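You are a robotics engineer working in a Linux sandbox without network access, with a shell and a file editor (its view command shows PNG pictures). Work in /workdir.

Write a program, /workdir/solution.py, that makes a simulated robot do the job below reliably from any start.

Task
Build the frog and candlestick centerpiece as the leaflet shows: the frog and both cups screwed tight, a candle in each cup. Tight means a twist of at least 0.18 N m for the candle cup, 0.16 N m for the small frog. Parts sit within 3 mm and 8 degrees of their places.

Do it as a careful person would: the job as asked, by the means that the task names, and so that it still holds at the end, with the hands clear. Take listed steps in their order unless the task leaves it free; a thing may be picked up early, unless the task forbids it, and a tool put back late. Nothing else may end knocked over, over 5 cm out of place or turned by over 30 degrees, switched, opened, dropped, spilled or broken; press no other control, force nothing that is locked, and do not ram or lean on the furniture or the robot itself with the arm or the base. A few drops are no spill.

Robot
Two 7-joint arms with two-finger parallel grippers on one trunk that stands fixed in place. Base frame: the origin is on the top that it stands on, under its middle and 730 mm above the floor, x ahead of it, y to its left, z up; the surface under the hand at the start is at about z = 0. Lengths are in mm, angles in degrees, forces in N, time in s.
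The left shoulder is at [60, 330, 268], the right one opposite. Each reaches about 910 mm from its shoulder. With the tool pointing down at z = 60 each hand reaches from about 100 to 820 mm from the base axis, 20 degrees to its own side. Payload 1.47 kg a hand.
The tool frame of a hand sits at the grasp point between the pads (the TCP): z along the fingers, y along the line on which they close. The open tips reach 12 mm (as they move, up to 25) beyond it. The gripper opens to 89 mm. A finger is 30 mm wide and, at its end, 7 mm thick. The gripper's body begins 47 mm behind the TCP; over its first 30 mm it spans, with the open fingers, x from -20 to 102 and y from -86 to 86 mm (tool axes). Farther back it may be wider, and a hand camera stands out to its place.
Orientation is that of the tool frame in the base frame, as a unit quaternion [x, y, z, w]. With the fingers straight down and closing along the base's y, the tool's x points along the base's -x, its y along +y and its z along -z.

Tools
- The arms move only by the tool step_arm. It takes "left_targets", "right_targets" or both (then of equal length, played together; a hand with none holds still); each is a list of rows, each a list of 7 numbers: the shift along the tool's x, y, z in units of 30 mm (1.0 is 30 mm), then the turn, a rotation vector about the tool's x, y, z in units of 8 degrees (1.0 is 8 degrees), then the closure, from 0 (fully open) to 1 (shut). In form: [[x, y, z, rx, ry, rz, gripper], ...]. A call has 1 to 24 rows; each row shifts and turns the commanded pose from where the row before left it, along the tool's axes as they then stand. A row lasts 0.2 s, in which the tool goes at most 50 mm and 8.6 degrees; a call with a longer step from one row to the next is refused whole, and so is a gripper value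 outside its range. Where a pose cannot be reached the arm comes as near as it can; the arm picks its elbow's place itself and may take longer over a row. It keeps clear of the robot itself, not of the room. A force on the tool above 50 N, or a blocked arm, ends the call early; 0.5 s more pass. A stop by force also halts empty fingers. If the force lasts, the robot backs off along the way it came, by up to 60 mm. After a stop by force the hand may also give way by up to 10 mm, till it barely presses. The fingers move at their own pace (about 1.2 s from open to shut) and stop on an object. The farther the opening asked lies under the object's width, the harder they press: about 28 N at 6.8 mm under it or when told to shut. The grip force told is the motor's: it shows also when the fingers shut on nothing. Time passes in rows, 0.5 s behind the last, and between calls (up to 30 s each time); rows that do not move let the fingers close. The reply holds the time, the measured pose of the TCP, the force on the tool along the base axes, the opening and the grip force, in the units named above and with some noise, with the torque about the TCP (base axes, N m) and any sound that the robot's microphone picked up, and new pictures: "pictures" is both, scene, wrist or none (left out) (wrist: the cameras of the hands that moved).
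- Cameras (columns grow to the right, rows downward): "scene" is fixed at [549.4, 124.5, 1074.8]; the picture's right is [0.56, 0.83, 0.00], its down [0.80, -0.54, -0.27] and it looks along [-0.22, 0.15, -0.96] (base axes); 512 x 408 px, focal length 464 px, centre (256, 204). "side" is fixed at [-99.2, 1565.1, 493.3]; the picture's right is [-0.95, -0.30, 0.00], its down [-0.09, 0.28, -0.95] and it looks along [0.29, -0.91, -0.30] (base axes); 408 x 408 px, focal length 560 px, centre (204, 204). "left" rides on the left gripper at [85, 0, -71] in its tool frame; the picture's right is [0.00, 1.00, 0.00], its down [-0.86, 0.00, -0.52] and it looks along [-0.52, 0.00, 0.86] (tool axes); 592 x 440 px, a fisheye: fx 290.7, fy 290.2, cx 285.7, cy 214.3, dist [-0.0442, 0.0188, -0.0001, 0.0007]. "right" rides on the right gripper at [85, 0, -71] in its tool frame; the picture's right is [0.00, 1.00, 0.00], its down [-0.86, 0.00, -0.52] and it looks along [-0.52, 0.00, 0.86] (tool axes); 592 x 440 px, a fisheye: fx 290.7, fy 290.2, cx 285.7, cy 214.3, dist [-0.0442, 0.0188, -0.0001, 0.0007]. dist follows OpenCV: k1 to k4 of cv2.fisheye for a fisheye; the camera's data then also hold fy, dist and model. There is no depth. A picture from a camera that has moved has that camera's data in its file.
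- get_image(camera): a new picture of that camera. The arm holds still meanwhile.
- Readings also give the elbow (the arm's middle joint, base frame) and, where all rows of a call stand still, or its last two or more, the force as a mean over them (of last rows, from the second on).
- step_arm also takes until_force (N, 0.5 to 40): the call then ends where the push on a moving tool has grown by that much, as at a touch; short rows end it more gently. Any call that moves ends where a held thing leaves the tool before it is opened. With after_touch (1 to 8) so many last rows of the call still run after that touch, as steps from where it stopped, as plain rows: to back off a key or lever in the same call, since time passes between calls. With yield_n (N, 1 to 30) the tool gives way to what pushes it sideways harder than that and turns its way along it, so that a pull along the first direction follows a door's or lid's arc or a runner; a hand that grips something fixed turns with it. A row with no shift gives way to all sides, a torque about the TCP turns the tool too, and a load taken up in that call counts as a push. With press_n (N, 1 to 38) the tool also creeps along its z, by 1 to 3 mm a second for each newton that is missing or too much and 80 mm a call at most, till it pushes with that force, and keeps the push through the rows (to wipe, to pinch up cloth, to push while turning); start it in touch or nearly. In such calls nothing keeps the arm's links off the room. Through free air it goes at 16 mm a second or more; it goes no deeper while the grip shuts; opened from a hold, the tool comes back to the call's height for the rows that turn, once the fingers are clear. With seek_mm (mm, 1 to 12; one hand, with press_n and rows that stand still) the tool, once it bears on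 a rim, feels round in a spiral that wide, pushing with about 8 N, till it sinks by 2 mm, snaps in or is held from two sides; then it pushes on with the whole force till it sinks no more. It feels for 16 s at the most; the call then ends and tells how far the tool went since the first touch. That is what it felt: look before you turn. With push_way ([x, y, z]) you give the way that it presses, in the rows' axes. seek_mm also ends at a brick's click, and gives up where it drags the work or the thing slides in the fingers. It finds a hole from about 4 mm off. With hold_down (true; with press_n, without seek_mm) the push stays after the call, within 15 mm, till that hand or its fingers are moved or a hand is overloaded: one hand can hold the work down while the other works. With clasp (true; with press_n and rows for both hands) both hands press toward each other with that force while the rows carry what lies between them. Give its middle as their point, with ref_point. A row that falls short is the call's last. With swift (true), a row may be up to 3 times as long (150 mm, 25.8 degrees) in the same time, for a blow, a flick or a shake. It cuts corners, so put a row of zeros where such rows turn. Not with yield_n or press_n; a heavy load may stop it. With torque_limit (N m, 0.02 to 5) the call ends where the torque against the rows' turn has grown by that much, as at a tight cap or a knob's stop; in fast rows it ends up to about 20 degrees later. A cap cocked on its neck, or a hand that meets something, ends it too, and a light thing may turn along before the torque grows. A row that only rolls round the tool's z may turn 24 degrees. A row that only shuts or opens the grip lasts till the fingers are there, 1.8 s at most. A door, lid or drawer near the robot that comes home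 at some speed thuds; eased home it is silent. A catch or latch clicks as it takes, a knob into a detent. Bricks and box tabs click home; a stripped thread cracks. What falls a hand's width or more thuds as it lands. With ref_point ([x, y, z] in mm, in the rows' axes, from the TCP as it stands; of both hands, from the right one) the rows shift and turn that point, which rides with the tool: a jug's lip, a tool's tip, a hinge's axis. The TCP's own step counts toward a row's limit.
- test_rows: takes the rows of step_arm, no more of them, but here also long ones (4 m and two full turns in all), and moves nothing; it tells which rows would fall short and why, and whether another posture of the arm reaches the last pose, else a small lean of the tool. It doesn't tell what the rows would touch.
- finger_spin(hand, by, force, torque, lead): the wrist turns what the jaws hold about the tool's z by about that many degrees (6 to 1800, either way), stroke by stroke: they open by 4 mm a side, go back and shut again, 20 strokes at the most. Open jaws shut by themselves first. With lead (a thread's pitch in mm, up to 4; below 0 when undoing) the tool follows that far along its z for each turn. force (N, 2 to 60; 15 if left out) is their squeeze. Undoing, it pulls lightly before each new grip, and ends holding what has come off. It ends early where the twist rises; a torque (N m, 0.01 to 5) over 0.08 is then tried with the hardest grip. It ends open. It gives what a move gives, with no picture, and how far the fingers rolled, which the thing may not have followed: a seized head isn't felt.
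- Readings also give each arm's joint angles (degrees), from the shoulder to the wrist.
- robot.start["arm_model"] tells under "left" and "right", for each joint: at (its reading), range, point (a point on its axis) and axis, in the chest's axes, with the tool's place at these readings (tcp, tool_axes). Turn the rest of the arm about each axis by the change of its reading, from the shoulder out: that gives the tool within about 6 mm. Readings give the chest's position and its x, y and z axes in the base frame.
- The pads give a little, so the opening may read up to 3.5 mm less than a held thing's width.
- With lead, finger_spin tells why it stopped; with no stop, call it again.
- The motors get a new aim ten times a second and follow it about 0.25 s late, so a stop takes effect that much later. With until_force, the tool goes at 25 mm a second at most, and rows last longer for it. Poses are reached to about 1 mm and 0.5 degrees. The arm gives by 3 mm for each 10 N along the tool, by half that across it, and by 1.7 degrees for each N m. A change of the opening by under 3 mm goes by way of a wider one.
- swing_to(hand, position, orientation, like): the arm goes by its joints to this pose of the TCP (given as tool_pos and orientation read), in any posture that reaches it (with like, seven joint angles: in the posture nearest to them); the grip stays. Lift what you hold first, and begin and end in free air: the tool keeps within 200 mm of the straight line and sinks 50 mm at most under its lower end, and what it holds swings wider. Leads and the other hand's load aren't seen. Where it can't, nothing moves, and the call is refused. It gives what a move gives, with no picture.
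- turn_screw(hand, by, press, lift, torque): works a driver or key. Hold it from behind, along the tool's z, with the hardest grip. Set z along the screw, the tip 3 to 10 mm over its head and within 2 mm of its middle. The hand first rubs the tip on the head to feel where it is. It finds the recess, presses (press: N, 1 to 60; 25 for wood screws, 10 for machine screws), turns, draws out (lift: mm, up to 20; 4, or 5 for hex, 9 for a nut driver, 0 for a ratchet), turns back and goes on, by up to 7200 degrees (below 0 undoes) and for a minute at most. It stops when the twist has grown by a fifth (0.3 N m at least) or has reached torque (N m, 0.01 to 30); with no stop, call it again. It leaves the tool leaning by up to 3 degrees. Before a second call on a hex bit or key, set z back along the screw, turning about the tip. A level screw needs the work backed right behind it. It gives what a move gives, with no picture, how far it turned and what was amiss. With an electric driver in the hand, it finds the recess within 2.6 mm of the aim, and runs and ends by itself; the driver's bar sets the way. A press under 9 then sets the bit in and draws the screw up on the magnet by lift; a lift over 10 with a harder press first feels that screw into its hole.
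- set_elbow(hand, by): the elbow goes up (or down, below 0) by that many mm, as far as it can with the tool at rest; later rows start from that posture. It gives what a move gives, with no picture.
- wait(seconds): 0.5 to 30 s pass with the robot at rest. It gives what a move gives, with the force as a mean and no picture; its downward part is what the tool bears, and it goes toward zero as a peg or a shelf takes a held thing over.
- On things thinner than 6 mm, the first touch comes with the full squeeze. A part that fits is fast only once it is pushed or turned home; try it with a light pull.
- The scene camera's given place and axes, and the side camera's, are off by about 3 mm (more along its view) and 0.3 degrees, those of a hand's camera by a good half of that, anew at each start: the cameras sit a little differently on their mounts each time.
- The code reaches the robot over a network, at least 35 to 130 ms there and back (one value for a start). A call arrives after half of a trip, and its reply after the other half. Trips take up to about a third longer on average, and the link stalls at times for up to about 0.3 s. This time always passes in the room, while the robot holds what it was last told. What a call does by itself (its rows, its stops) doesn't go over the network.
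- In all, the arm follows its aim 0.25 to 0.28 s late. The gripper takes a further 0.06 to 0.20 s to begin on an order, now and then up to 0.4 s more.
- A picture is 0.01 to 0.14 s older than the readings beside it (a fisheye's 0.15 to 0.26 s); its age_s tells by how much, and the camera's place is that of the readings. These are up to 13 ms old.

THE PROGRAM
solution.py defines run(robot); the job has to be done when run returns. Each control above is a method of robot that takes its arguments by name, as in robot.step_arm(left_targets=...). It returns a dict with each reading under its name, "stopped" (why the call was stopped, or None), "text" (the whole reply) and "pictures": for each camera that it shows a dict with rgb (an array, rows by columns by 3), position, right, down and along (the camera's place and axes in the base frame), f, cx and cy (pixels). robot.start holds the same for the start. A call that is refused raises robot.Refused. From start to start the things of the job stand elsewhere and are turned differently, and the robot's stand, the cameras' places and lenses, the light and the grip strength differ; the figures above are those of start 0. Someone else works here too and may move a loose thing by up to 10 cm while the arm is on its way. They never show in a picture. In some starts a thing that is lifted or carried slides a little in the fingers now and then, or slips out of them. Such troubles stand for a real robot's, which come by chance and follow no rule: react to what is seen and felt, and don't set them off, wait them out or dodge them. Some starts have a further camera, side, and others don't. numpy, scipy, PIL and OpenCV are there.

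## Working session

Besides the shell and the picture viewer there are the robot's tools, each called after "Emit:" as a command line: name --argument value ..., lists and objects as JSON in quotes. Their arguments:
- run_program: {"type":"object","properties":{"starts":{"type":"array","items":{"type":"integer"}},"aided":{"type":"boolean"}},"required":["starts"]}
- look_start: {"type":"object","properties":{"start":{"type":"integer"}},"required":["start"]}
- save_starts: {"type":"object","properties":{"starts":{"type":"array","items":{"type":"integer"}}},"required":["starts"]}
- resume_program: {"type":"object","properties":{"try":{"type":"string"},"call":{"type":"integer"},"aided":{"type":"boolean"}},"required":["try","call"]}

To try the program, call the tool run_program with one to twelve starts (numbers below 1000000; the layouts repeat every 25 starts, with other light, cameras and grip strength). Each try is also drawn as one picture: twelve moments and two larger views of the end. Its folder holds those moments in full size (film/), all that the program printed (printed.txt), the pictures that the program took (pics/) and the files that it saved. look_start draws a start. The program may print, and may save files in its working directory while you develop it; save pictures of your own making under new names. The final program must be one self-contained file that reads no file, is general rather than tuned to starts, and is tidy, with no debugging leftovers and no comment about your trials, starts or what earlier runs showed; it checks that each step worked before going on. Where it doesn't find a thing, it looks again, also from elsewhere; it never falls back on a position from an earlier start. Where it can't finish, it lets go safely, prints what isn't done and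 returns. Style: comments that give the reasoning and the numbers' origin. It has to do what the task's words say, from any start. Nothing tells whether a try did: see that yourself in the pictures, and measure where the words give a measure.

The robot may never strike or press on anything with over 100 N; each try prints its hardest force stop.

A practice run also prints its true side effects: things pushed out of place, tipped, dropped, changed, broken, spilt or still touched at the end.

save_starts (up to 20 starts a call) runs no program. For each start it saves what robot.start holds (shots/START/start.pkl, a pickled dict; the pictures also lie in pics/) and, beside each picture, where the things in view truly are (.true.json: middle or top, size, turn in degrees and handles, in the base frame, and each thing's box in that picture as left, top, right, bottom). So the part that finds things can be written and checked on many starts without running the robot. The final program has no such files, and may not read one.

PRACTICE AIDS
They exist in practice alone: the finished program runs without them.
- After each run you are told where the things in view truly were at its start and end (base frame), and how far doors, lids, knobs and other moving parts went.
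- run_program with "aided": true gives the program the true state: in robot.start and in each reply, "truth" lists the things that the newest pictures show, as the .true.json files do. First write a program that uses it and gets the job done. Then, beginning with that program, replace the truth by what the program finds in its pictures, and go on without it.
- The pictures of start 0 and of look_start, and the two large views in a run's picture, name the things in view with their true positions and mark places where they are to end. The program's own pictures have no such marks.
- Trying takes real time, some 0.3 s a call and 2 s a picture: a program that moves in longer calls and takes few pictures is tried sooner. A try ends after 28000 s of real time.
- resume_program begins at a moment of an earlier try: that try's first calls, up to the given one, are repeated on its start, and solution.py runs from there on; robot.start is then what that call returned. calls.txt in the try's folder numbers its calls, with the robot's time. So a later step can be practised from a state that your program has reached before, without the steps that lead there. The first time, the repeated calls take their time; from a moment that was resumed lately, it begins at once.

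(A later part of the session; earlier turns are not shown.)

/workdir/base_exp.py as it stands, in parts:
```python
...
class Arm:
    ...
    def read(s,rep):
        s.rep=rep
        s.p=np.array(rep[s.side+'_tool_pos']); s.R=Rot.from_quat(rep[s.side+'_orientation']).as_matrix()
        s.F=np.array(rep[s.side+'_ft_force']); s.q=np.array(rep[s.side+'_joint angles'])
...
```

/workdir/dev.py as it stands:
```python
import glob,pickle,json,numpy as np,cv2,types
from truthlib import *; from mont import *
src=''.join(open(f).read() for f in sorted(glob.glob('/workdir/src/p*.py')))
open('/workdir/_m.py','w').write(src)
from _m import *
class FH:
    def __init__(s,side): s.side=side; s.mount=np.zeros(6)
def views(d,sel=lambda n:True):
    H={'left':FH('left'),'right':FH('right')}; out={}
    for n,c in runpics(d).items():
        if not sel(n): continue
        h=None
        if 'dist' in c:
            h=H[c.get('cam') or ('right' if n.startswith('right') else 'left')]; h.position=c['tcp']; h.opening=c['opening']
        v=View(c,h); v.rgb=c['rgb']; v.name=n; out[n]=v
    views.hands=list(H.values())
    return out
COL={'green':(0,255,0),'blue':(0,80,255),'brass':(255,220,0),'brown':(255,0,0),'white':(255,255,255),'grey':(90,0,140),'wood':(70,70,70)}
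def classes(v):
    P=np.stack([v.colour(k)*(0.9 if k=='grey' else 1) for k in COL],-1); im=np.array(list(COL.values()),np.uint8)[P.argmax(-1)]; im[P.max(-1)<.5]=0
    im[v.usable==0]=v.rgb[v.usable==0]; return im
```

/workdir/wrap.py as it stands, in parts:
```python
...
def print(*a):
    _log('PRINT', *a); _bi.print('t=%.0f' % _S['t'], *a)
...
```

```bash
cd /workdir; cat src/p3_table.py; cat runs/041_start62/printed.txt | head -20; wc -l runs/041_start62/log.txt
```

```text
# ------------------------------------------------------------------------------ keeping clear

LEAFLET = (170, 420, 270)  # depth of its stand, width, height; the sheet leans back by 30 degrees
CLUTTER_HEIGHT = 35  # of the other kit's parts
WRIST = 247  # by the arm's model, the sixth joint lies so far behind the TCP and 76 mm inboard
FOREARM_RADIUS = 52  # 45, and some more as the elbow may swing


def hand_shape(opening):
    """The hand as balls (x, y, z, radius) in the tool frame, after the side camera's pictures."""
    tip, half = finger_tip(opening), opening / 2
    balls = [(85, 0, -82, 25), (62, 0, -105, 10), (45, 0, -125, 10),  # the camera and its arm
             (-38, 0, -115, 25), (-38, 0, -140, 25),  # the box opposite
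             (0, 0, -170, 45), (0, 0, -210, 45), (0, 0, -255, 55)]  # the wrist
    links = (8, 55), (20, 65), (31, 76), (29, 90)  # these move with the fingers
    body = (10, -67, 20), (32, -67, 20), (22, -100, 32), (15, -135, 34)
    for side in (-1, 1):
        # A finger is 30 mm wide and 7 mm thick at its tip, and twice that 45 mm farther back.
        balls += [(x, side * (half + 3.5 + back / 13), tip - 3.5 - back, 3.5 + back / 13)
                  for x in (-11.5, -4, 4, 11.5) for back in range(0, 45, 7)]
        balls += [(0, side * (half + out), tip - back, 12) for out, back in links]
        balls += [(0, side * y, z, radius) for y, z, radius in body]
    return np.array(balls, float)


def outside(*gaps):
    """Distance from a box or cylinder, given the gaps along its axes; below 0 inside."""
    gaps = np.broadcast_arrays(*gaps)
    return np.linalg.norm(np.maximum(gaps, 0), axis=0) + np.minimum(np.max(gaps, axis=0), 0)


def forearm(hand, positions, axes):
    """Middles of balls round the forearm, which rises from the sixth joint to an elbow about 550 mm high."""
    along = axes[..., 2]
    wrist = positions - WRIST * along
    across = unit(np.cross(along, (hand.shoulder - wrist) * [1, 1, 0]))
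    joint = wrist + 76 * np.cross(across, along)
    rising = unit(hand.shoulder + 550 * UP - joint)
    return np.stack([joint + way * rising + side * across for way in (0, 70, 140) for side in (-40, 40)], -2)


def robot_gaps(points, hand):
    """Distance to the arms' columns, the idle arm's bulging shoulder, and the camera pole, which
    has a bracket and leans back. The sizes are taken from the side camera's pictures."""
    x, y, z = np.moveaxis(points, -1, 0)
    gaps = [outside(np.abs(x + 15) - 95, np.abs(y) - 33, np.abs(z - 95) - 22),
            np.hypot(x + 0.24 * np.maximum(z - 110, 0), y) - 22]
    for side, at in SHOULDERS.items():
        radius = np.hypot(x - at[0], y - at[1])
        gaps += [outside(radius - 50, z - 330)] + [outside(radius - 125, 160 - z)] * (side != hand.side)
    return np.min(gaps, axis=0)


def cell_of(points):
    """The map's index for each point."""
    index = np.round((points[..., :2] - GROUND[0, 0, :2]) / CELL).astype(int)
    return tuple(np.clip(index[..., i], 0, GROUND.shape[i] - 1) for i in (0, 1))


def disc(radius):
    return cv2.getStructuringElement(cv2.MORPH_ELLIPSE, (2 * (radius // CELL) + 1,) * 2)


class Table:
    """What is known of the work top: the base, what is on its rods, loose parts and all else."""

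    def __init__(self, views, base, parts):
        self.base, self.parts = base, parts
        wood = table_map(views)[1]
        # The leaflets stand behind the base, roughly facing the robot.
        self.leaflets, rest = [], np.where(GROUND[..., 0] > base.middle[0] + 70, wood, 1)
        while len(self.leaflets) < 4 and (patch := find_patch(rest, LEAFLET, range(-30, 31, 2), True)):
            self.leaflets.append(patch)
            rest[np.abs(GROUND[..., 1] - patch[0][1]) < 260] = 1
        # What is left when the known things are taken off the map is another kit. Its board looks
        # like the table, but shows by its studs, which stand 55 mm apart and 20 mm from its edge.
        specks = (wood < 0.7) & (self.gaps(GROUND + 5 * UP) > 45)
        board = cv2.morphologyEx(specks.astype(np.uint8), cv2.MORPH_CLOSE, disc(32))
        self.clutter = cv2.dilate(cv2.morphologyEx(board, cv2.MORPH_OPEN, disc(40)), disc(24)) > 0
        self.bare = cv2.erode((wood > 0.8).astype(np.uint8), disc(36)) > 0  # the widest part's radius is 28

    def posts(self, ignore):
        """(place, radius, height) of every upright round thing but the one being worked on."""
        posts = [part.post() for part in self.parts if part is not ignore]
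        for rod in (rod for rod in RODS if rod != ignore):
            at = self.base.rod(rod, 0)
            posts.append((at, ROD_RADIUS, RODS[rod][1]))
            posts += [(at, RADIUS[name], height + HEIGHT[name]) for name, height in self.base.layers(rod)]
        return posts

    def gaps(self, points, ignore=None):
        """Distance from each point to the nearest thing on the table, the robot's feet included."""
        x, y, z = np.moveaxis(points, -1, 0)
        posts = self.posts(ignore) + [([0, 0], 52, 80)] + [(at, 66, 20) for at in SHOULDERS.values()]
        gaps = [outside(np.hypot(x - at[0], y - at[1]) - radius, z - top) for at, radius, top in posts]
        along, across, _ = np.moveaxis(np.abs((points - self.base.middle) @ turn("z", self.base.yaw)), -1, 0)
        gaps.append(outside(along - BASE_SIZE[0] / 2, across - BASE_SIZE[1] / 2, z - BASE_SIZE[2]))
        for middle, yaw in self.leaflets:
            back, across, _ = np.moveaxis((points - middle) @ turn("z", yaw), -1, 0)
            sheet = 0.5 * z - 0.866 * (back + LEAFLET[0] / 2)
            gaps.append(outside(sheet, np.abs(across) - LEAFLET[1] / 2, z - LEAFLET[2]))
        if self.leaflets:  # the stands back on to the wall and its sill
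            gaps.append(max(middle[0] for middle, _ in self.leaflets) + LEAFLET[0] / 2 - x + 40 * ramp(z, 230, 200))
        return np.min(gaps, axis=0)

    def clearance(self, hand, positions, axes, shape, ignore=None):
        """For each pose, the least gap of the hand and its forearm to anything; 15 mm is as good as
        more. Fingers that come down on clutter count as a narrow gap only, since its outline is a guess."""
        balls = positions[..., None, :] + shape[:, :3] @ np.swapaxes(axes, -1, -2)
        over_table = np.where(shape[:, 2] < -45, balls[..., 2], np.inf)  # only fingers may come down to it
        gaps = np.min([self.gaps(balls, ignore), robot_gaps(balls, hand), over_table], axis=0)
        least = (gaps - shape[:, 3]).min(-1)
        cluttered = (self.clutter[cell_of(balls)] & (balls[..., 2] - shape[:, 3] < CLUTTER_HEIGHT)).mean(-1)
        # The arm avoids the robot by itself, but doesn't feel its forearm touch other things.
        arm = forearm(hand, positions, axes)
        arm_gaps = np.minimum(self.gaps(arm), arm[..., 2] - CLUTTER_HEIGHT * self.clutter[cell_of(arm)]).min(-1)
        return np.minimum(np.minimum(least, 15) - 12 * cluttered, arm_gaps - FOREARM_RADIUS)

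    def free_spots(self, near):
        """Bare places to set a part down. Room all round counts first, up to the 75 mm that an open
        hand needs; among equals, the nearest come first."""
        spots = GROUND[::5, ::5][(self.bare & ~self.clutter)[::5, ::5]]
        room = self.gaps(spots + 5 * UP)
        return spots[np.argsort(np.linalg.norm(spots - near, axis=1) / 15 - np.minimum(room, 75))]

    def unclaimed(self, part, ignore=None):
        """Whether a sighting lies clear of all the things that are known already."""
        return self.gaps(part.below(part.middle()) + 5 * UP, ignore) > 4

    def find_stray(self, views, name, near):
        """The best sighting of a part that is not on the list, however it lies; nearest first."""
        colour, half, leads = KINDS[name].colour, min(RADIUS[name], HEIGHT[name] / 2), []
        for view in views:
            # A lead is a patch of its colour, at least a sixth of its size, where nothing known stands.
            for area, pixel in patches(view, colour, self.parts + self.base.parts()):
                floor = self.base.floor(view.on_level(pixel, BASE_SIZE[2] + half))
                spot = view.on_level(pixel, floor + half) - half * UP
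                area *= (np.linalg.norm(spot - view.position) / view.lens["f"]) ** 2  # now in square mm
                if (on_table(spot, 850) and in_view(view, name, spot) and area > 0.3 * RADIUS[name] * HEIGHT[name]
                        and self.unclaimed(Part(name, spot))):
                    leads.append((spot, view, pixel))
        best, tried = Part(name, near), []
        for spot, view, pixel in sorted(leads, key=lambda lead: apart(lead[0], near)):
            if best.score < GOOD_FIT and all(apart(spot, at) > 12 for at in tried):
                others = nearest([other for other in views if other is not view], name, spot, 2)
                part = fit_fallen([view, *others], name, pixel, spot[2])
                # Many things fit a single view or lie among the clutter; the frog fits only roughly.
                part.score += 0.1 * (name == "frog") - 0.1 * (not others) - 0.1 * self.clutter[cell_of(spot)]
                best = part if part.score > best.score and self.unclaimed(part) else best
                tried += [spot, part.middle()]
        return best
t=276 frog: the frog is not between the fingers
t=282 frog: the frog is not where it was
t=314 frog: the frog does not sit right in the grip
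t=405 Stopped: GiveUp('the frog does not get tight')
t=413 Not done: frog on the middle rod, round foot on the tall rod, ball bead on the tall rod, vase spindle on the tall rod, spacer ring on the tall rod, spool spindle on the tall rod, drip pan on the tall rod, round foot on the short rod, vase spindle on the short rod, ball bead on the short rod, drip pan on the short rod, candle cup on the tall rod, candle cup on the short rod, candle on the short rod, candle on the tall rod
278 runs/041_start62/log.txt
```

```bash
cd /workdir; tail -75 runs/041_start62/log.txt | cut -c1-260
```

```text
 185  281.9 PRINT frog: the frog is not where it was
 185  281.9 >> look_for frog 
 186  284.4     r step n=9 [ 415.9 -180.4  268.9] F [-0.1  0.5  0. ] T-0.04 op 88.5 0.0 q [ 5 98] 
 188  288.4     r step n=16 [ 415.9 -181.4  268.8] F [-0.4  0.9  0.8] T0.02 op 88.5 0.1 q [-5  2] 
 190  292.4     r step n=16 [ 415.4 -180.9  269.1] F [0.5 0.  0.6] T-0.03 op 88.5 0.0 q [-18 -94] 
 191  292.4   = find_stray <<run_path>.Table object at 0x7f3e1d059fd0> (pic47, pic48, pic49) frog [ 453.1 -164.7  118.6] -> Part(frog [ 388.6 -148.2] 0.87)
 191  292.4 >> pick frog middle 
 192  292.4   = choose [522] -> Way(5.2 right goal [ 388.6 -148.2   25.3] yaw 29 lean 0)
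 193  298.7     r step n=13 [ 387.9 -149.7  268.6] F [0.2 0.2 0.9] T0.05 op 67.7 0.1 q [-2  1] 
 194  300.5     r step n=6 [ 388.2 -149.9  120.2] F [ 0.5 -0.2 -0.1] T0.01 op 67.7 0.1 q [-1  1] 
 195  300.5   = locate pic50 Part(frog [ 388.6 -148.2] 0.87) -> True
 196  304.8     r step n=2 until_force=3 [ 388.6 -152.3   30.8] F [-0.7 -0.3  0.3] T-0.02 op 67.7 0.1 q [-1  0] 
 197  305.6     r step n=1 until_force=6 [ 388.5 -150.2   26.7] F [ 0.1 -0.2 -0.3] T0.03 op 67.7 0.1 q [-1 -1] 
 198  306.4     r step n=1 until_force=6 [ 389.  -151.3   25.6] F [ 0.3 -0.1  0.7] T0.01 op 67.7 0.2 q [-1 -1] 
 199  307.2     r step n=1 until_force=6 [ 389.6 -149.7   26. ] F [-0.1  0.5  0. ] T0.00 op 67.7 0.1 q [-1 -1] 
 200  308.0     r step n=1 until_force=6 [ 389.5 -149.9   24.6] F [-0.7  0.   1.4] T-0.02 op 67.7 0.1 q [-1  0] 
 201  308.0   = still_there pic51 Part(frog [ 388.9 -150.4] 0.87) -> True
 202  310.3     r step n=1 [ 389.6 -149.7   25. ] F [1.  0.2 0.1] T0.00 op 43.3 27.2 q [-1  1] 
 203  311.5     r step n=1 [ 389.6 -149.7   24.9] F [0.2 0.5 0.1] T0.01 op 67.7 0.1 q [-1  1] 
 204  313.1     r step n=5 [ 389.5 -149.3  118.7] F [1.3 0.7 0.1] T0.02 op 67.7 0.1 q [0 0] 
 205  314.4     r step n=4 [ 388.3 -145.8  269.9] F [ 0.6 -0.3  0. ] T-0.02 op 67.7 0.1 q [-3  2] 
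 205  314.4 PRINT frog: the frog does not sit right in the grip
 205  314.4 >> pick frog middle 
 206  320.0     r step n=18 [  60.6 -708.5  340.3] F [0.9 0.5 0.7] T-0.01 op 67.7 0.0 q [-47  24] 
 207  320.0   = choose [522] -> Way(2.2 left goal [ 388.9 -150.4   25.3] yaw 24 lean 0)
 208  325.9     l step n=24 [452.6 -43.9 274.3] F [-0.3 -0.2 -0.3] T-0.02 op 68.1 0.0 q [34 89] 
 209  327.2     l step n=3 [ 389.8 -149.4  267.5] F [ 0.5 -1.2 -1.2] T-0.01 op 68.1 0.1 q [37 90] 
 210  328.4     l set_ by=400 [ 389.7 -148.9  267.3] F [-0.3  0.2 -0.6] T0.02 op 68.1 0.1 q [20 85] ['left hand out of reach, approached as far as the arm can: row 1']
 211  335.4     l step n=6 until_force=6 [ 392.1 -149.1  117.8] F [ 0.5 -0.3  0.3] T-0.01 op 68.1 0.0 q [18 86] 
 212  335.4   = locate pic52 Part(frog [ 388.9 -150.4] 0.87) -> True
 213  339.7     l step n=2 until_force=3 [ 393.5 -147.4   29.9] F [-0.9 -0.4  0. ] T0.02 op 68.1 0.1 q [15 88] 
 214  340.5     l step n=1 until_force=6 [ 388.9 -149.2   26.5] F [ 0.3 -0.2  1.1] T0.01 op 68.1 0.2 q [15 89] 
 215  341.3     l step n=1 until_force=6 [ 387.3 -150.4   26.1] F [-0.7  0.  -0.3] T0.03 op 68.1 0.0 q [15 89] 
 216  342.9     l step n=1 until_force=6 [ 388.1 -150.1   25.7] F [ 0.1 -0.1 -0.3] T-0.02 op 68.1 0.0 q [15 88] 
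 217  342.9   = still_there pic53 Part(frog [ 388.3 -149.6] 0.87) -> True
 218  345.1     l step n=1 [ 388.4 -150.8   27. ] F [-0.3  0.3  3. ] T0.00 op 42.8 26.9 q [15 88] 
 219  345.1   mounts [ 2.5  -0.63 -2.56 -0.02 -0.18 -0.04] [ 3.98  0.66 -1.93  0.01  0.04 -0.21]
 220  347.1     l step n=1 [ 388.  -150.    29.9] F [-0.3 -0.1  0.6] T0.02 op 42.8 27.0 q [15 88] 
 221  348.6     l step n=5 [ 387.6 -150.2  120.7] F [ 0.   0.3 -0.3] T0.02 op 42.8 27.8 q [17 86] 
 222  350.2     l step n=4 [ 386.8 -151.8  269.6] F [-0.7 -0.9 -0.3] T0.04 op 42.8 27.1 q [18 84] 
 222  350.2 >> fit left[frog [-0.9  0.5 27. ] 0.0] (Way(13.3 left goal [ 306.1 -178.   148. ] yaw 36 lean 0), Way(13.2 left goal [ 305.9 -177.9  148. ] yaw 46 lean 0), Way(13.0 left goal [ 305.7 -177.9  148. ] yaw 56 lean 0)) middle 
 223  350.2   = choose (Way(13.3 left goal [ 306.1 -178.   148. ] yaw 36 lean 0), Way(13.2 left goal [ 305.9 -177.9  148. ] yaw 46 lean 0), Way(13.0 left goal [ 305.7 -177.9  148. ] yaw 56 lean 0)) -> Way(13.3 left goal [ 306.1 -178.   148. ] yaw 36 lean 0)
 224  351.4     l step n=2 [ 305.3 -178.7  269.5] F [0.9 0.4 0. ] T0.01 op 42.8 27.0 q [ 20 104] 
 225  352.8     l step n=4 [ 305.6 -178.7  213.3] F [ 0.3 -1.2  0.7] T-0.01 op 42.8 27.6 q [ 19 104] 
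 226  352.8   = track pic55 True Base([ 305.6 -178.9] 91.52) 0.68 ['three-rod base [305.0, -178.0, 90.0] yaw -88.0 tilt 0']
 227  355.7     l step n=2 until_force=3 [ 306.2 -178.6  163.7] F [ 0.  -1.   0.3] T0.01 op 42.8 27.7 q [ 19 105] 
 228  356.5     l step n=1 until_force=3 [ 305.1 -177.1  159.7] F [-0.3  0.4 -0.2] T0.00 op 42.8 27.7 q [ 18 106] 
 229  357.3     l step n=1 until_force=3 [ 306.5 -178.5  159.7] F [ 0.   0.2 -0.3] T-0.02 op 42.8 27.6 q [ 18 105] 
 230  358.1     l step n=1 until_force=3 [ 306.4 -178.4  159.5] F [ 0.1  0.4 -0.4] T0.00 op 42.8 27.3 q [ 18 105] 
 231  358.9     l step n=1 until_force=3 [ 306.4 -178.4  159.5] F [ 0.5 -0.4  0.7] T-0.02 op 42.8 27.6 q [ 18 105] 
 232  358.9   = track pic56 True Base([ 305.6 -178.9] 91.52) 0.63 ['three-rod base [305.0, -178.0, 90.0] yaw -88.0 tilt 0']
 233  360.7     l step n=6 until_force=3 [ 306.3 -178.2  155. ] F [0.1 0.4 1.1] T0.03 op 42.8 27.0 q [ 18 105] ["stopped in row 5 (left hand): the force on the tool changed by as much as was asked; the commanded pose now lies on the row's line, as far along as
 234  362.0     l step n=6 until_force=4 yield_n=1.5 [ 306.5 -178.6  154.9] F [-0.1  0.   0.6] T0.02 op 42.8 27.1 q [ 18 105] ["stopped in row 4 (left hand): the force on the tool changed by as much as was asked; the commanded pose now lies on the row's line, 
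 235  368.8     l step n=3 press_n=5 seek_mm=5 push_way=3 [ 304.1 -179.4  151.4] F [ 0.  -1.1  0.5] T-0.02 op 42.8 27.7 q [ 18 106] ['the left tool went since the first touch: [-1.9, 0.0, -2.6]', 'stopped in row 3 (left hand): it sank and bears again, or is he
 235  368.8   = enter left[frog [-0.9  0.5 27. ] 0.0] 128 -> True
 235  368.8 >> screw left[frog [-0.9  0.5 27. ] 0.0] 
 236  374.0     l step n=23 press_n=4 torque_limit=0.15 yield_n=2 [ 305.4 -175.5  152.2] F [2.6 0.6 3.5] T0.00 op 42.8 26.9 q [  54 -100] 
 237  375.1     l step n=8 until_force=3 [ 305.5 -175.4  152.2] F [ 3.4 -1.7  0.8] T0.02 op 42.8 27.1 q [  54 -100] ["stopped in row 3 (left hand): the force on the tool changed by as much as was asked; the commanded pose now lies on the row's line, as far alo
 238  394.2     l fing by=1800 force=15 torque=0.24 lead=0.9 [ 305.3 -172.8  153.8] F [-0.2  0.6  0.6] T0.03 op 0.0 15.0 q [32 11] ['heard: thud', 'fingers rolled: 60.0', 'strokes: 1', 'stopped: the grip shut on nothing']
 238  394.2   = spin_down left 0.24 -> False
 239  396.3     l fing by=1800 force=15 torque=0.24 lead=0.9 [ 305.2 -173.1  153.8] F [ 0.5 -0.5  0.3] T-0.03 op 0.0 15.1 q [32 11] ['fingers rolled: 0.0', 'strokes: 0', 'stopped: the jaws are shut, and hold nothing']
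 239  396.3   = spin_down left 0.24 -> False
 240  398.4     l fing by=1800 force=15 torque=0.24 lead=0.9 [ 305.2 -173.1  153.8] F [-0.1  0.5  0.7] T-0.02 op 0.0 14.8 q [32 11] ['fingers rolled: 0.0', 'strokes: 0', 'stopped: the jaws are shut, and hold nothing']
 240  398.4   = spin_down left 0.24 -> False
 241  400.5     l fing by=1800 force=15 torque=0.24 lead=0.9 [ 305.2 -173.1  153.8] F [ 0.5 -0.1  0.7] T0.00 op 0.0 15.5 q [32 11] ['fingers rolled: 0.0', 'strokes: 0', 'stopped: the jaws are shut, and hold nothing']
 241  400.5   = spin_down left 0.24 -> False
 242  402.6     l fing by=1800 force=15 torque=0.24 lead=0.9 [ 305.2 -173.   153.8] F [0.1 0.7 0. ] T0.02 op 0.0 14.6 q [32 11] ['fingers rolled: 0.0', 'strokes: 0', 'stopped: the jaws are shut, and hold nothing']
 242  402.6   = spin_down left 0.24 -> False
 243  404.1     l step n=4 [ 305.3 -173.3  216.6] F [ 0.3 -0.2 -0.3] T0.03 op 0.0 15.5 q [33  9] 
 244  405.2     l step n=2 [ 305.2 -178.   270.7] F [0.4 0.1 0.6] T0.02 op 0.0 15.2 q [34  8] 
 244  405.2 PRINT Stopped: GiveUp('the frog does not get tight')
 245  411.0     l step n=24 [231.4 701.1 326.6] F [ 0.  -0.3  0.3] T-0.01 op 0.0 14.8 q [-29  13] 
 246  412.6     l step n=4 [ 55.3 707.4 338.1] F [ 0.3 -0.6 -0.1] T0.02 op 0.0 14.8 q [-36  22] 
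 246  412.6 PRINT Not done: frog on the middle rod, round foot on the tall rod, ball bead on the tall rod, vase spindle on the tall rod, spacer ring on the tall rod, spool spindle on the tall rod, drip pan on the tall rod, round foot on the short rod, vase spi
 246  412.6 real 815 s
```

```bash
cd /workdir; cat vlib.py | head -60; python3 vlib.py runs/041_start62 44 45 46 50 51 53 54 55 56 2>&1 | tail -3; sed -n 175,205p runs/041_start62/log.txt | cut -c1-250
```

```text
import pickle, cv2, numpy as np, glob, types, re
import dev
from dev import *
import _m as M
def raw(run, n):
    d = pickle.load(open('/workdir/runs/%s/v_%03d.pkl' % (run, n), 'rb')); d['rgb'] = cv2.imdecode(d.pop('png'), 1); return d
def load(run, n, mount=None):
    d = raw(run, n); h = None
    if 'cam' in d:
        h = types.SimpleNamespace(position=d['tcp'], opening=d['opening'], mount=d['mount'] if mount is None else mount, side=d['cam'], load=d['load'] and M.Load(*d['load']))
    v = M.View({k: x for k, x in d.items() if k in ('rgb','position','right','down','along','f','fy','cx','cy','dist','model')}, h); v.d = d; v.rgb = d['rgb']; v.n = n
    return v
def count(run): return len(glob.glob('/workdir/runs/%s/v_*.pkl' % run))
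def dots(im, px, col=(255,0,0), s=1):
    for p in px*s + (s-1)/2: cv2.circle(im, (int(round(p[0]*16)), int(round(p[1]*16))), 16, col, -1, cv2.LINE_AA, 4)
def sheet(ims, path, cols=3):
    h=max(i.shape[0] for i in ims); w=max(i.shape[1] for i in ims); rows=(len(ims)+cols-1)//cols
    out=np.zeros((rows*h, cols*w,3),np.uint8)
    for k,i in enumerate(ims): out[k//cols*h:k//cols*h+i.shape[0], k%cols*w:k%cols*w+i.shape[1]]=i
    cv2.imwrite(path, out[...,::-1])
def lab(im, t):
    im=im.copy(); cv2.putText(im,t,(4,16),0,0.5,(255,255,0),1,cv2.LINE_AA); return im
if __name__=='__main__':
    import sys
    run=sys.argv[1]; ns=[int(a) for a in sys.argv[2:]]
    sheet([lab(raw(run,n)['rgb'],'%s %d t=%.0f'%(run,n,raw(run,n)['t'])) for n in ns],'/workdir/view/s.png',2 if len(ns)<5 else 3)
    d = pickle.load(open('/workdir/runs/%s/v_%03d.pkl' % (run, n), 'rb')); d['rgb'] = cv2.imdecode(d.pop('png'), 1); return d
                    ~~~~^^^^^^^^^^^^^^^^^^^^^^^^^^^^^^^^^^^^^^^^^^^^^^^^
FileNotFoundError: [Errno 2] No such file or directory: '/workdir/runs/runs/041_start62/v_044.pkl'
 164  248.2     r step n=6 until_force=4 yield_n=1.5 [ 306.5 -178.2  160.3] F [ 0.2  0.3 -0.8] T0.00 op 55.0 27.8 q [ 2 -1] ["stopped in row 2 (right hand): the force on the tool changed by as much as was asked; the commanded pose now lies on the row
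 165  257.1     r step n=3 press_n=5 seek_mm=5 push_way=3 [ 305.8 -177.7  104.3] F [-0.9 -1.1  0.9] T0.05 op 54.8 26.6 q [3 0] ['the right tool went since the first touch: [-0.3, 0.0, -13.6]', 'stopped in row 3 (right hand): it sank and bears again, 
 165  257.1   = enter right[finial ball [-0.5  0.  33.2] 0.0] 128 -> True
 165  257.1 >> slide_home right[finial ball [-0.5  0.  33.2] 0.0] middle 
 166  258.0     r step n=2 until_force=6 yield_n=1.5 [ 306.1 -177.5  104.3] F [-0.5  0.5  0.9] T0.00 op 54.8 26.7 q [3 0] ["stopped in row 2 (right hand): the force on the tool changed by as much as was asked; the commanded pose now lies on the row's
 167  259.2     r step n=1 [ 306.1 -177.5  104.2] F [-0.3  0.6 -0.4] T0.03 op 69.6 0.0 q [3 0] 
 168  261.4     r step n=8 [ 306.5 -177.3  220.9] F [-0.4 -0.5  0.7] T-0.04 op 69.6 0.0 q [3 0] 
 170  262.5     r step n=2 [ 305.  -180.1  271. ] F [-0.1  0.3 -0.1] T0.02 op 69.6 0.1 q [ 2 -2] 
 170  262.5   = shows (pic43) finial ball middle -> True
 170  262.5   = track pic43 True Base([ 305.6 -178.9] 91.52) 0.64 ['three-rod base [305.0, -178.0, 90.0] yaw -88.0 tilt 0']
 170  262.5 >> do_step frog middle (real 575)
 170  262.5 >> pick frog middle 
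 171  262.5   = choose [54] -> Way(14.8 right goal [ 454.8 -167.6   25.3] yaw 32 lean 0)
 172  265.1     r step n=4 [ 453.3 -167.7  270.3] F [-0.2  1.2 -0.9] T0.00 op 67.5 0.1 q [ -3 -10] 
 173  266.9     r step n=6 [ 454.  -167.7  119.9] F [-0.3  1.8  0.9] T-0.05 op 67.5 0.0 q [ -2 -10] 
 174  266.9   = locate pic44 Part(frog [ 454.8 -167.6] 0.60) -> True
 175  271.2     r step n=2 until_force=3 [ 453.1 -166.3   33.3] F [ 0.6 -0.6 -0.1] T0.02 op 67.5 0.0 q [ -2 -11] 
 176  272.0     r step n=1 until_force=6 [ 452.8 -166.5   26.6] F [-0.2  0.   0.2] T0.04 op 67.5 0.0 q [ -2 -11] 
 177  272.8     r step n=1 until_force=6 [ 452.9 -166.4   25.4] F [ 0.9 -0.3 -0.6] T0.01 op 67.5 0.1 q [ -2 -11] 
 178  272.8   = still_there pic45 Part(frog [ 453.1 -166.5] 0.60) -> False
 179  274.5     r step n=5 [ 452.  -167.   119.6] F [0.7 0.6 0.2] T0.00 op 67.5 0.1 q [ -2 -10] 
 180  275.9     r step n=4 [ 454.8 -168.9  269.7] F [-0.4  0.2 -0.5] T0.03 op 67.5 0.1 q [ -1 -10] 
 180  275.9 PRINT frog: the frog is not between the fingers
 180  275.9 >> pick frog middle 
 181  275.9   = choose [54] -> Way(14.2 right goal [ 453.1 -166.5   25.3] yaw -27 lean 0)
 182  278.6     r step n=8 [ 452.2 -166.7  269.3] F [ 0.4  0.8 -0.8] T0.00 op 67.5 0.2 q [ 4 50] 
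 183  280.4     r step n=6 [ 453.1 -164.7  118.6] F [-0.3 -0.2 -0.4] T-0.02 op 67.5 0.1 q [ 5 51] 
 184  280.4   = locate pic46 Part(frog [ 453.1 -166.5] 0.60) -> False
 185  281.9     r step n=4 [ 452.2 -167.2  268.5] F [-1.1  1.   0.2] T-0.02 op 67.5 0.1 q [ 0 50] 
 185  281.9 PRINT frog: the frog is not where it was
 185  281.9 >> look_for frog 
```

```bash
cd /workdir; python3 vlib.py 041_start62 44 45 50 51 52 53 54 55 56 2>&1 | tail -3
```

```text
(no output)
```

View /workdir/view/s.png

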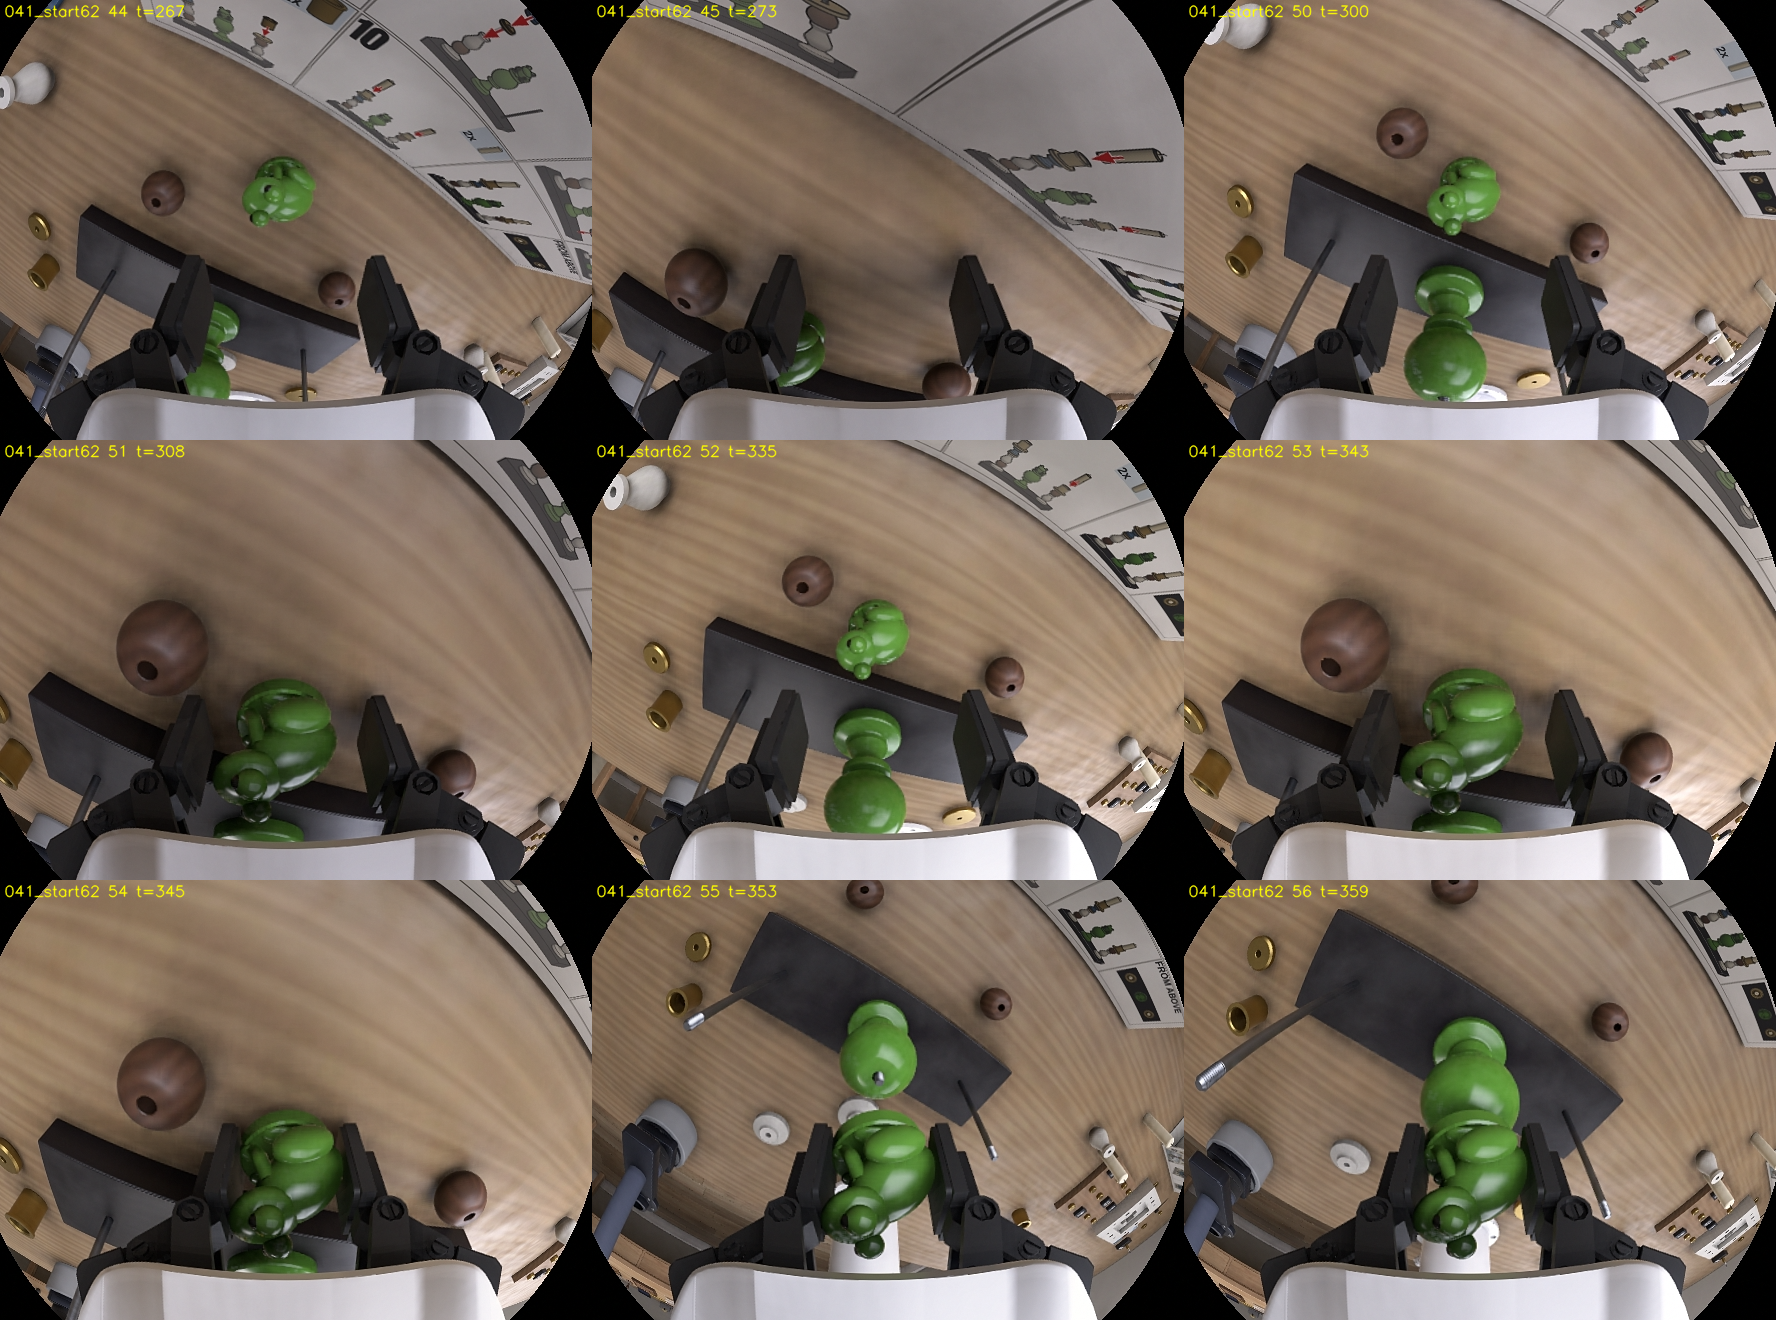

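```bash
cd /workdir; cat > t_pull.py <<'E'
import glob,re,sys
for f in sorted(glob.glob('runs/0[2-4]*/log.txt')):
    L=open(f).read().split('\n')
    for i,l in enumerate(L):
        if '>> screw' in l:
            name=re.search(r'\[(frog|candle cup)',l).group(1)
            def P(s):
                m=re.search(r'\[\s*([-\d.]+)\s+([-\d.]+)\s+([-\d.]+)\s*\] F \[\s*([-\d.]+)\s+([-\d.]+)\s+([-\d.]+)\s*\].*op ([\d.]+)',s)
                return [float(x) for x in m.groups()] if m else None
            a,b=P(L[i+1]),P(L[i+2]); 
            pre=[P(x) for x in L[i-3:i] if P(x)][-1]
            foot=re.search(r'\[\s*([-\d.]+)\s+([-\d.]+)\s+([-\d.]+)\s*\]',l).groups()
            if not a or not b: continue
            if name==sys.argv[1]:
                print(f[5:16],'op',a[6],'foot',foot[:2],'under %.1f %.1f %.1f'%tuple(x[2]-float(foot[2]) for x in (pre,a,b)),'F',a[3:6],b[3:6],'seek' if 'seek' in L[i-2] else '', 'THUD' if 'thud' in L[i+3] else '', re.search(r'row \d+',L[i+2]).group(0) if 'row' in L[i+2] else 'nostop')
E
python3 t_pull.py frog | tail -42
```

```text
025_start33 op 42.3 foot ('-0.5', '-0.4') under 124.6 124.9 124.9 F [-0.2, 4.0, 3.4] [1.2, 3.6, -0.7] seek  row 3
025_start34 op 41.1 foot ('-0.', '0.8') under 124.9 124.2 124.3 F [3.5, 2.2, 4.4] [2.6, 3.6, -0.3] seek  row 2
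025_start35 op 42.7 foot ('-1.2', '0.6') under 124.2 125.0 125.0 F [-0.1, 2.1, 4.3] [0.6, 0.9, -0.4] seek  row 3
025_start36 op 40.7 foot ('0.2', '2.1') under 125.2 123.9 123.9 F [4.5, -0.4, 3.0] [2.6, -3.0, 0.5] seek  row 2
028_start12 op 41.6 foot ('-0.4', '0.1') under 124.5 123.7 123.7 F [0.7, -0.3, 4.5] [0.6, -0.6, 0.5] seek  row 3
028_start13 op 42.5 foot ('-0.8', '1.2') under 124.3 123.3 123.3 F [0.2, -2.8, 1.9] [0.8, -0.7, 0.0]   row 3
028_start15 op 41.8 foot ('-0.8', '0.5') under 124.6 124.5 124.7 F [2.6, 0.6, 3.1] [3.1, -0.2, -0.6]   row 2
030_start37 op 41.6 foot ('-0.2', '-0.3') under 124.6 123.7 123.7 F [3.4, -1.1, 3.1] [2.6, -2.1, 0.3]   row 3
030_start38 op 42.3 foot ('0.2', '1.5') under 131.3 130.4 130.4 F [0.6, -3.4, 5.5] [4.3, -3.3, -1.2] seek  row 2
030_start39 op 41.6 foot ('0.4', '-0.5') under 124.8 124.1 124.1 F [4.4, -0.2, 1.5] [4.4, -0.9, -3.2]   row 2
030_start40 op 42.1 foot ('-1.2', '-0.') under 123.9 123.9 124.0 F [0.0, 0.8, 3.8] [0.6, -0.5, 0.8] seek  row 3
030_start41 op 42.3 foot ('-0.1', '0.3') under 124.4 124.4 124.5 F [3.2, -1.1, 3.2] [3.2, -1.8, -0.7] seek  row 2
030_start42 op 40.5 foot ('-0.1', '1.5') under 125.0 124.1 124.2 F [1.5, -1.3, 3.4] [3.5, -3.0, -0.5] seek  row 2
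030_start43 op 42.8 foot ('0.1', '-0.8') under 124.8 123.9 124.0 F [3.9, 2.8, 1.1] [4.7, 0.2, -2.0]   row 2
030_start44 op 40.5 foot ('0.1', '0.7') under 124.8 124.1 124.1 F [1.9, 0.1, 4.8] [3.0, -2.2, -0.4] seek  row 3
030_start45 op 42.0 foot ('-0.3', '-0.4') under 124.8 124.2 124.2 F [2.9, 4.0, 3.0] [1.3, 2.0, -0.8] seek  row 2
030_start46 op 40.9 foot ('-0.5', '0.9') under 124.2 123.1 123.1 F [-2.4, -0.2, 3.1] [-2.1, -3.2, 0.9] seek  row 4
030_start47 op 42.8 foot ('-0.1', '1.3') under 123.2 122.7 122.7 F [3.7, 2.9, 3.0] [3.9, 3.0, -1.7] seek  row 2
030_start48 op 40.8 foot ('0.2', '1.4') under 124.8 124.3 124.3 F [0.9, -3.7, 2.6] [1.3, -4.2, -0.6] seek  row 2
040_start14 op 41.5 foot ('0.1', '-0.') under 124.4 123.5 123.5 F [2.9, 1.3, 3.7] [4.0, 0.2, -1.2] seek  row 4
040_start43 op 42.7 foot ('0.6', '-0.9') under 124.1 123.4 123.4 F [2.5, -1.7, 2.6] [2.4, -2.7, -1.0] seek  row 3
040_start46 op 40.9 foot ('0.3', '1.1') under 125.2 124.0 124.1 F [1.3, -1.3, 4.6] [3.0, -2.7, -0.5] seek  row 3
040_start49 op 41.4 foot ('0.4', '-0.4') under 124.7 123.9 123.9 F [1.7, 0.8, 4.6] [3.4, -2.7, -0.9] seek  row 2
040_start50 op 40.4 foot ('0.3', '0.4') under 124.3 124.0 124.0 F [2.1, -0.3, 5.1] [1.3, -0.8, 0.6] seek  row 3
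040_start51 op 41.4 foot ('1.2', '0.6') under 124.6 123.8 123.8 F [1.6, -4.2, 1.2] [1.1, -0.6, 0.6] seek  row 1
040_start52 op 40.5 foot ('-0.1', '1.2') under 125.0 124.2 124.2 F [1.9, -1.3, 2.7] [1.2, -3.0, 0.3] seek  row 3
040_start53 op 40.4 foot ('-0.1', '-0.2') under 124.5 123.8 123.8 F [1.5, 0.7, 3.9] [2.2, 3.6, 0.0] seek  row 2
040_start54 op 40.6 foot ('-0.4', '-1.') under 124.4 123.8 123.8 F [1.6, 2.3, 2.8] [3.1, -0.1, -0.6] seek  row 2
040_start55 op 41.2 foot ('-0.3', '0.8') under 124.5 123.8 123.8 F [-0.4, -0.9, 4.7] [3.3, 2.5, -0.1] seek  row 2
040_start56 op 40.2 foot ('0.4', '1.') under 133.7 133.0 133.0 F [3.0, -3.2, 1.0] [0.6, -0.5, 0.5] seek  row 2
040_start57 op 40.6 foot ('-0.4', '0.6') under 124.2 123.4 123.4 F [0.4, -2.0, 3.7] [2.5, -2.4, -0.3]   row 2
041_start58 op 42.4 foot ('-1.', '-0.1') under 123.8 124.0 124.0 F [0.1, 3.0, 2.8] [1.0, 2.8, -1.2] seek  row 2
041_start59 op 41.0 foot ('0.4', '1.2') under 124.4 123.8 123.8 F [3.1, 3.2, 1.9] [3.9, 1.4, -0.3] seek  row 2
041_start60 op 42.2 foot ('-1.6', '-0.') under 122.4 122.9 122.9 F [1.3, 3.9, 3.3] [2.4, 2.5, -0.7] seek  row 2
041_start61 op 40.8 foot ('0.2', '1.1') under 124.6 123.3 123.3 F [1.5, -2.4, 2.9] [0.7, -0.1, -0.1] seek  row 3
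041_start62 op 42.8 foot ('-0.9', '0.5') under 124.4 125.2 125.2 F [2.6, 0.6, 3.5] [3.4, -1.7, 0.8] seek THUD row 3
041_start63 op 42.6 foot ('-0.4', '1.1') under 131.6 131.1 131.1 F [2.8, 0.1, 3.6] [2.6, -1.8, -1.0] seek  row 2
041_start64 op 41.5 foot ('-0.2', '-0.7') under 124.3 123.8 123.8 F [2.7, 2.3, 4.7] [4.9, 0.2, -0.4] seek  row 3
041_start65 op 42.0 foot ('-1.1', '-0.2') under 124.3 124.4 124.5 F [3.9, 1.7, 1.4] [1.6, 0.0, -0.7] seek  row 3
041_start66 op 42.5 foot ('-0.', '1.1') under 124.3 124.2 124.2 F [1.6, 1.8, 3.1] [1.7, 3.1, 0.3] seek  row 3
041_start67 op 42.6 foot ('-1.', '1.6') under 124.5 124.3 124.6 F [2.1, 0.8, 4.0] [3.5, 2.1, -0.4] seek  row 2
041_start68 op 42.4 foot ('-0.3', '2.') under 121.4 120.6 120.6 F [6.5, -2.9, 3.2] [0.3, -0.3, 0.4] seek  row 2
```

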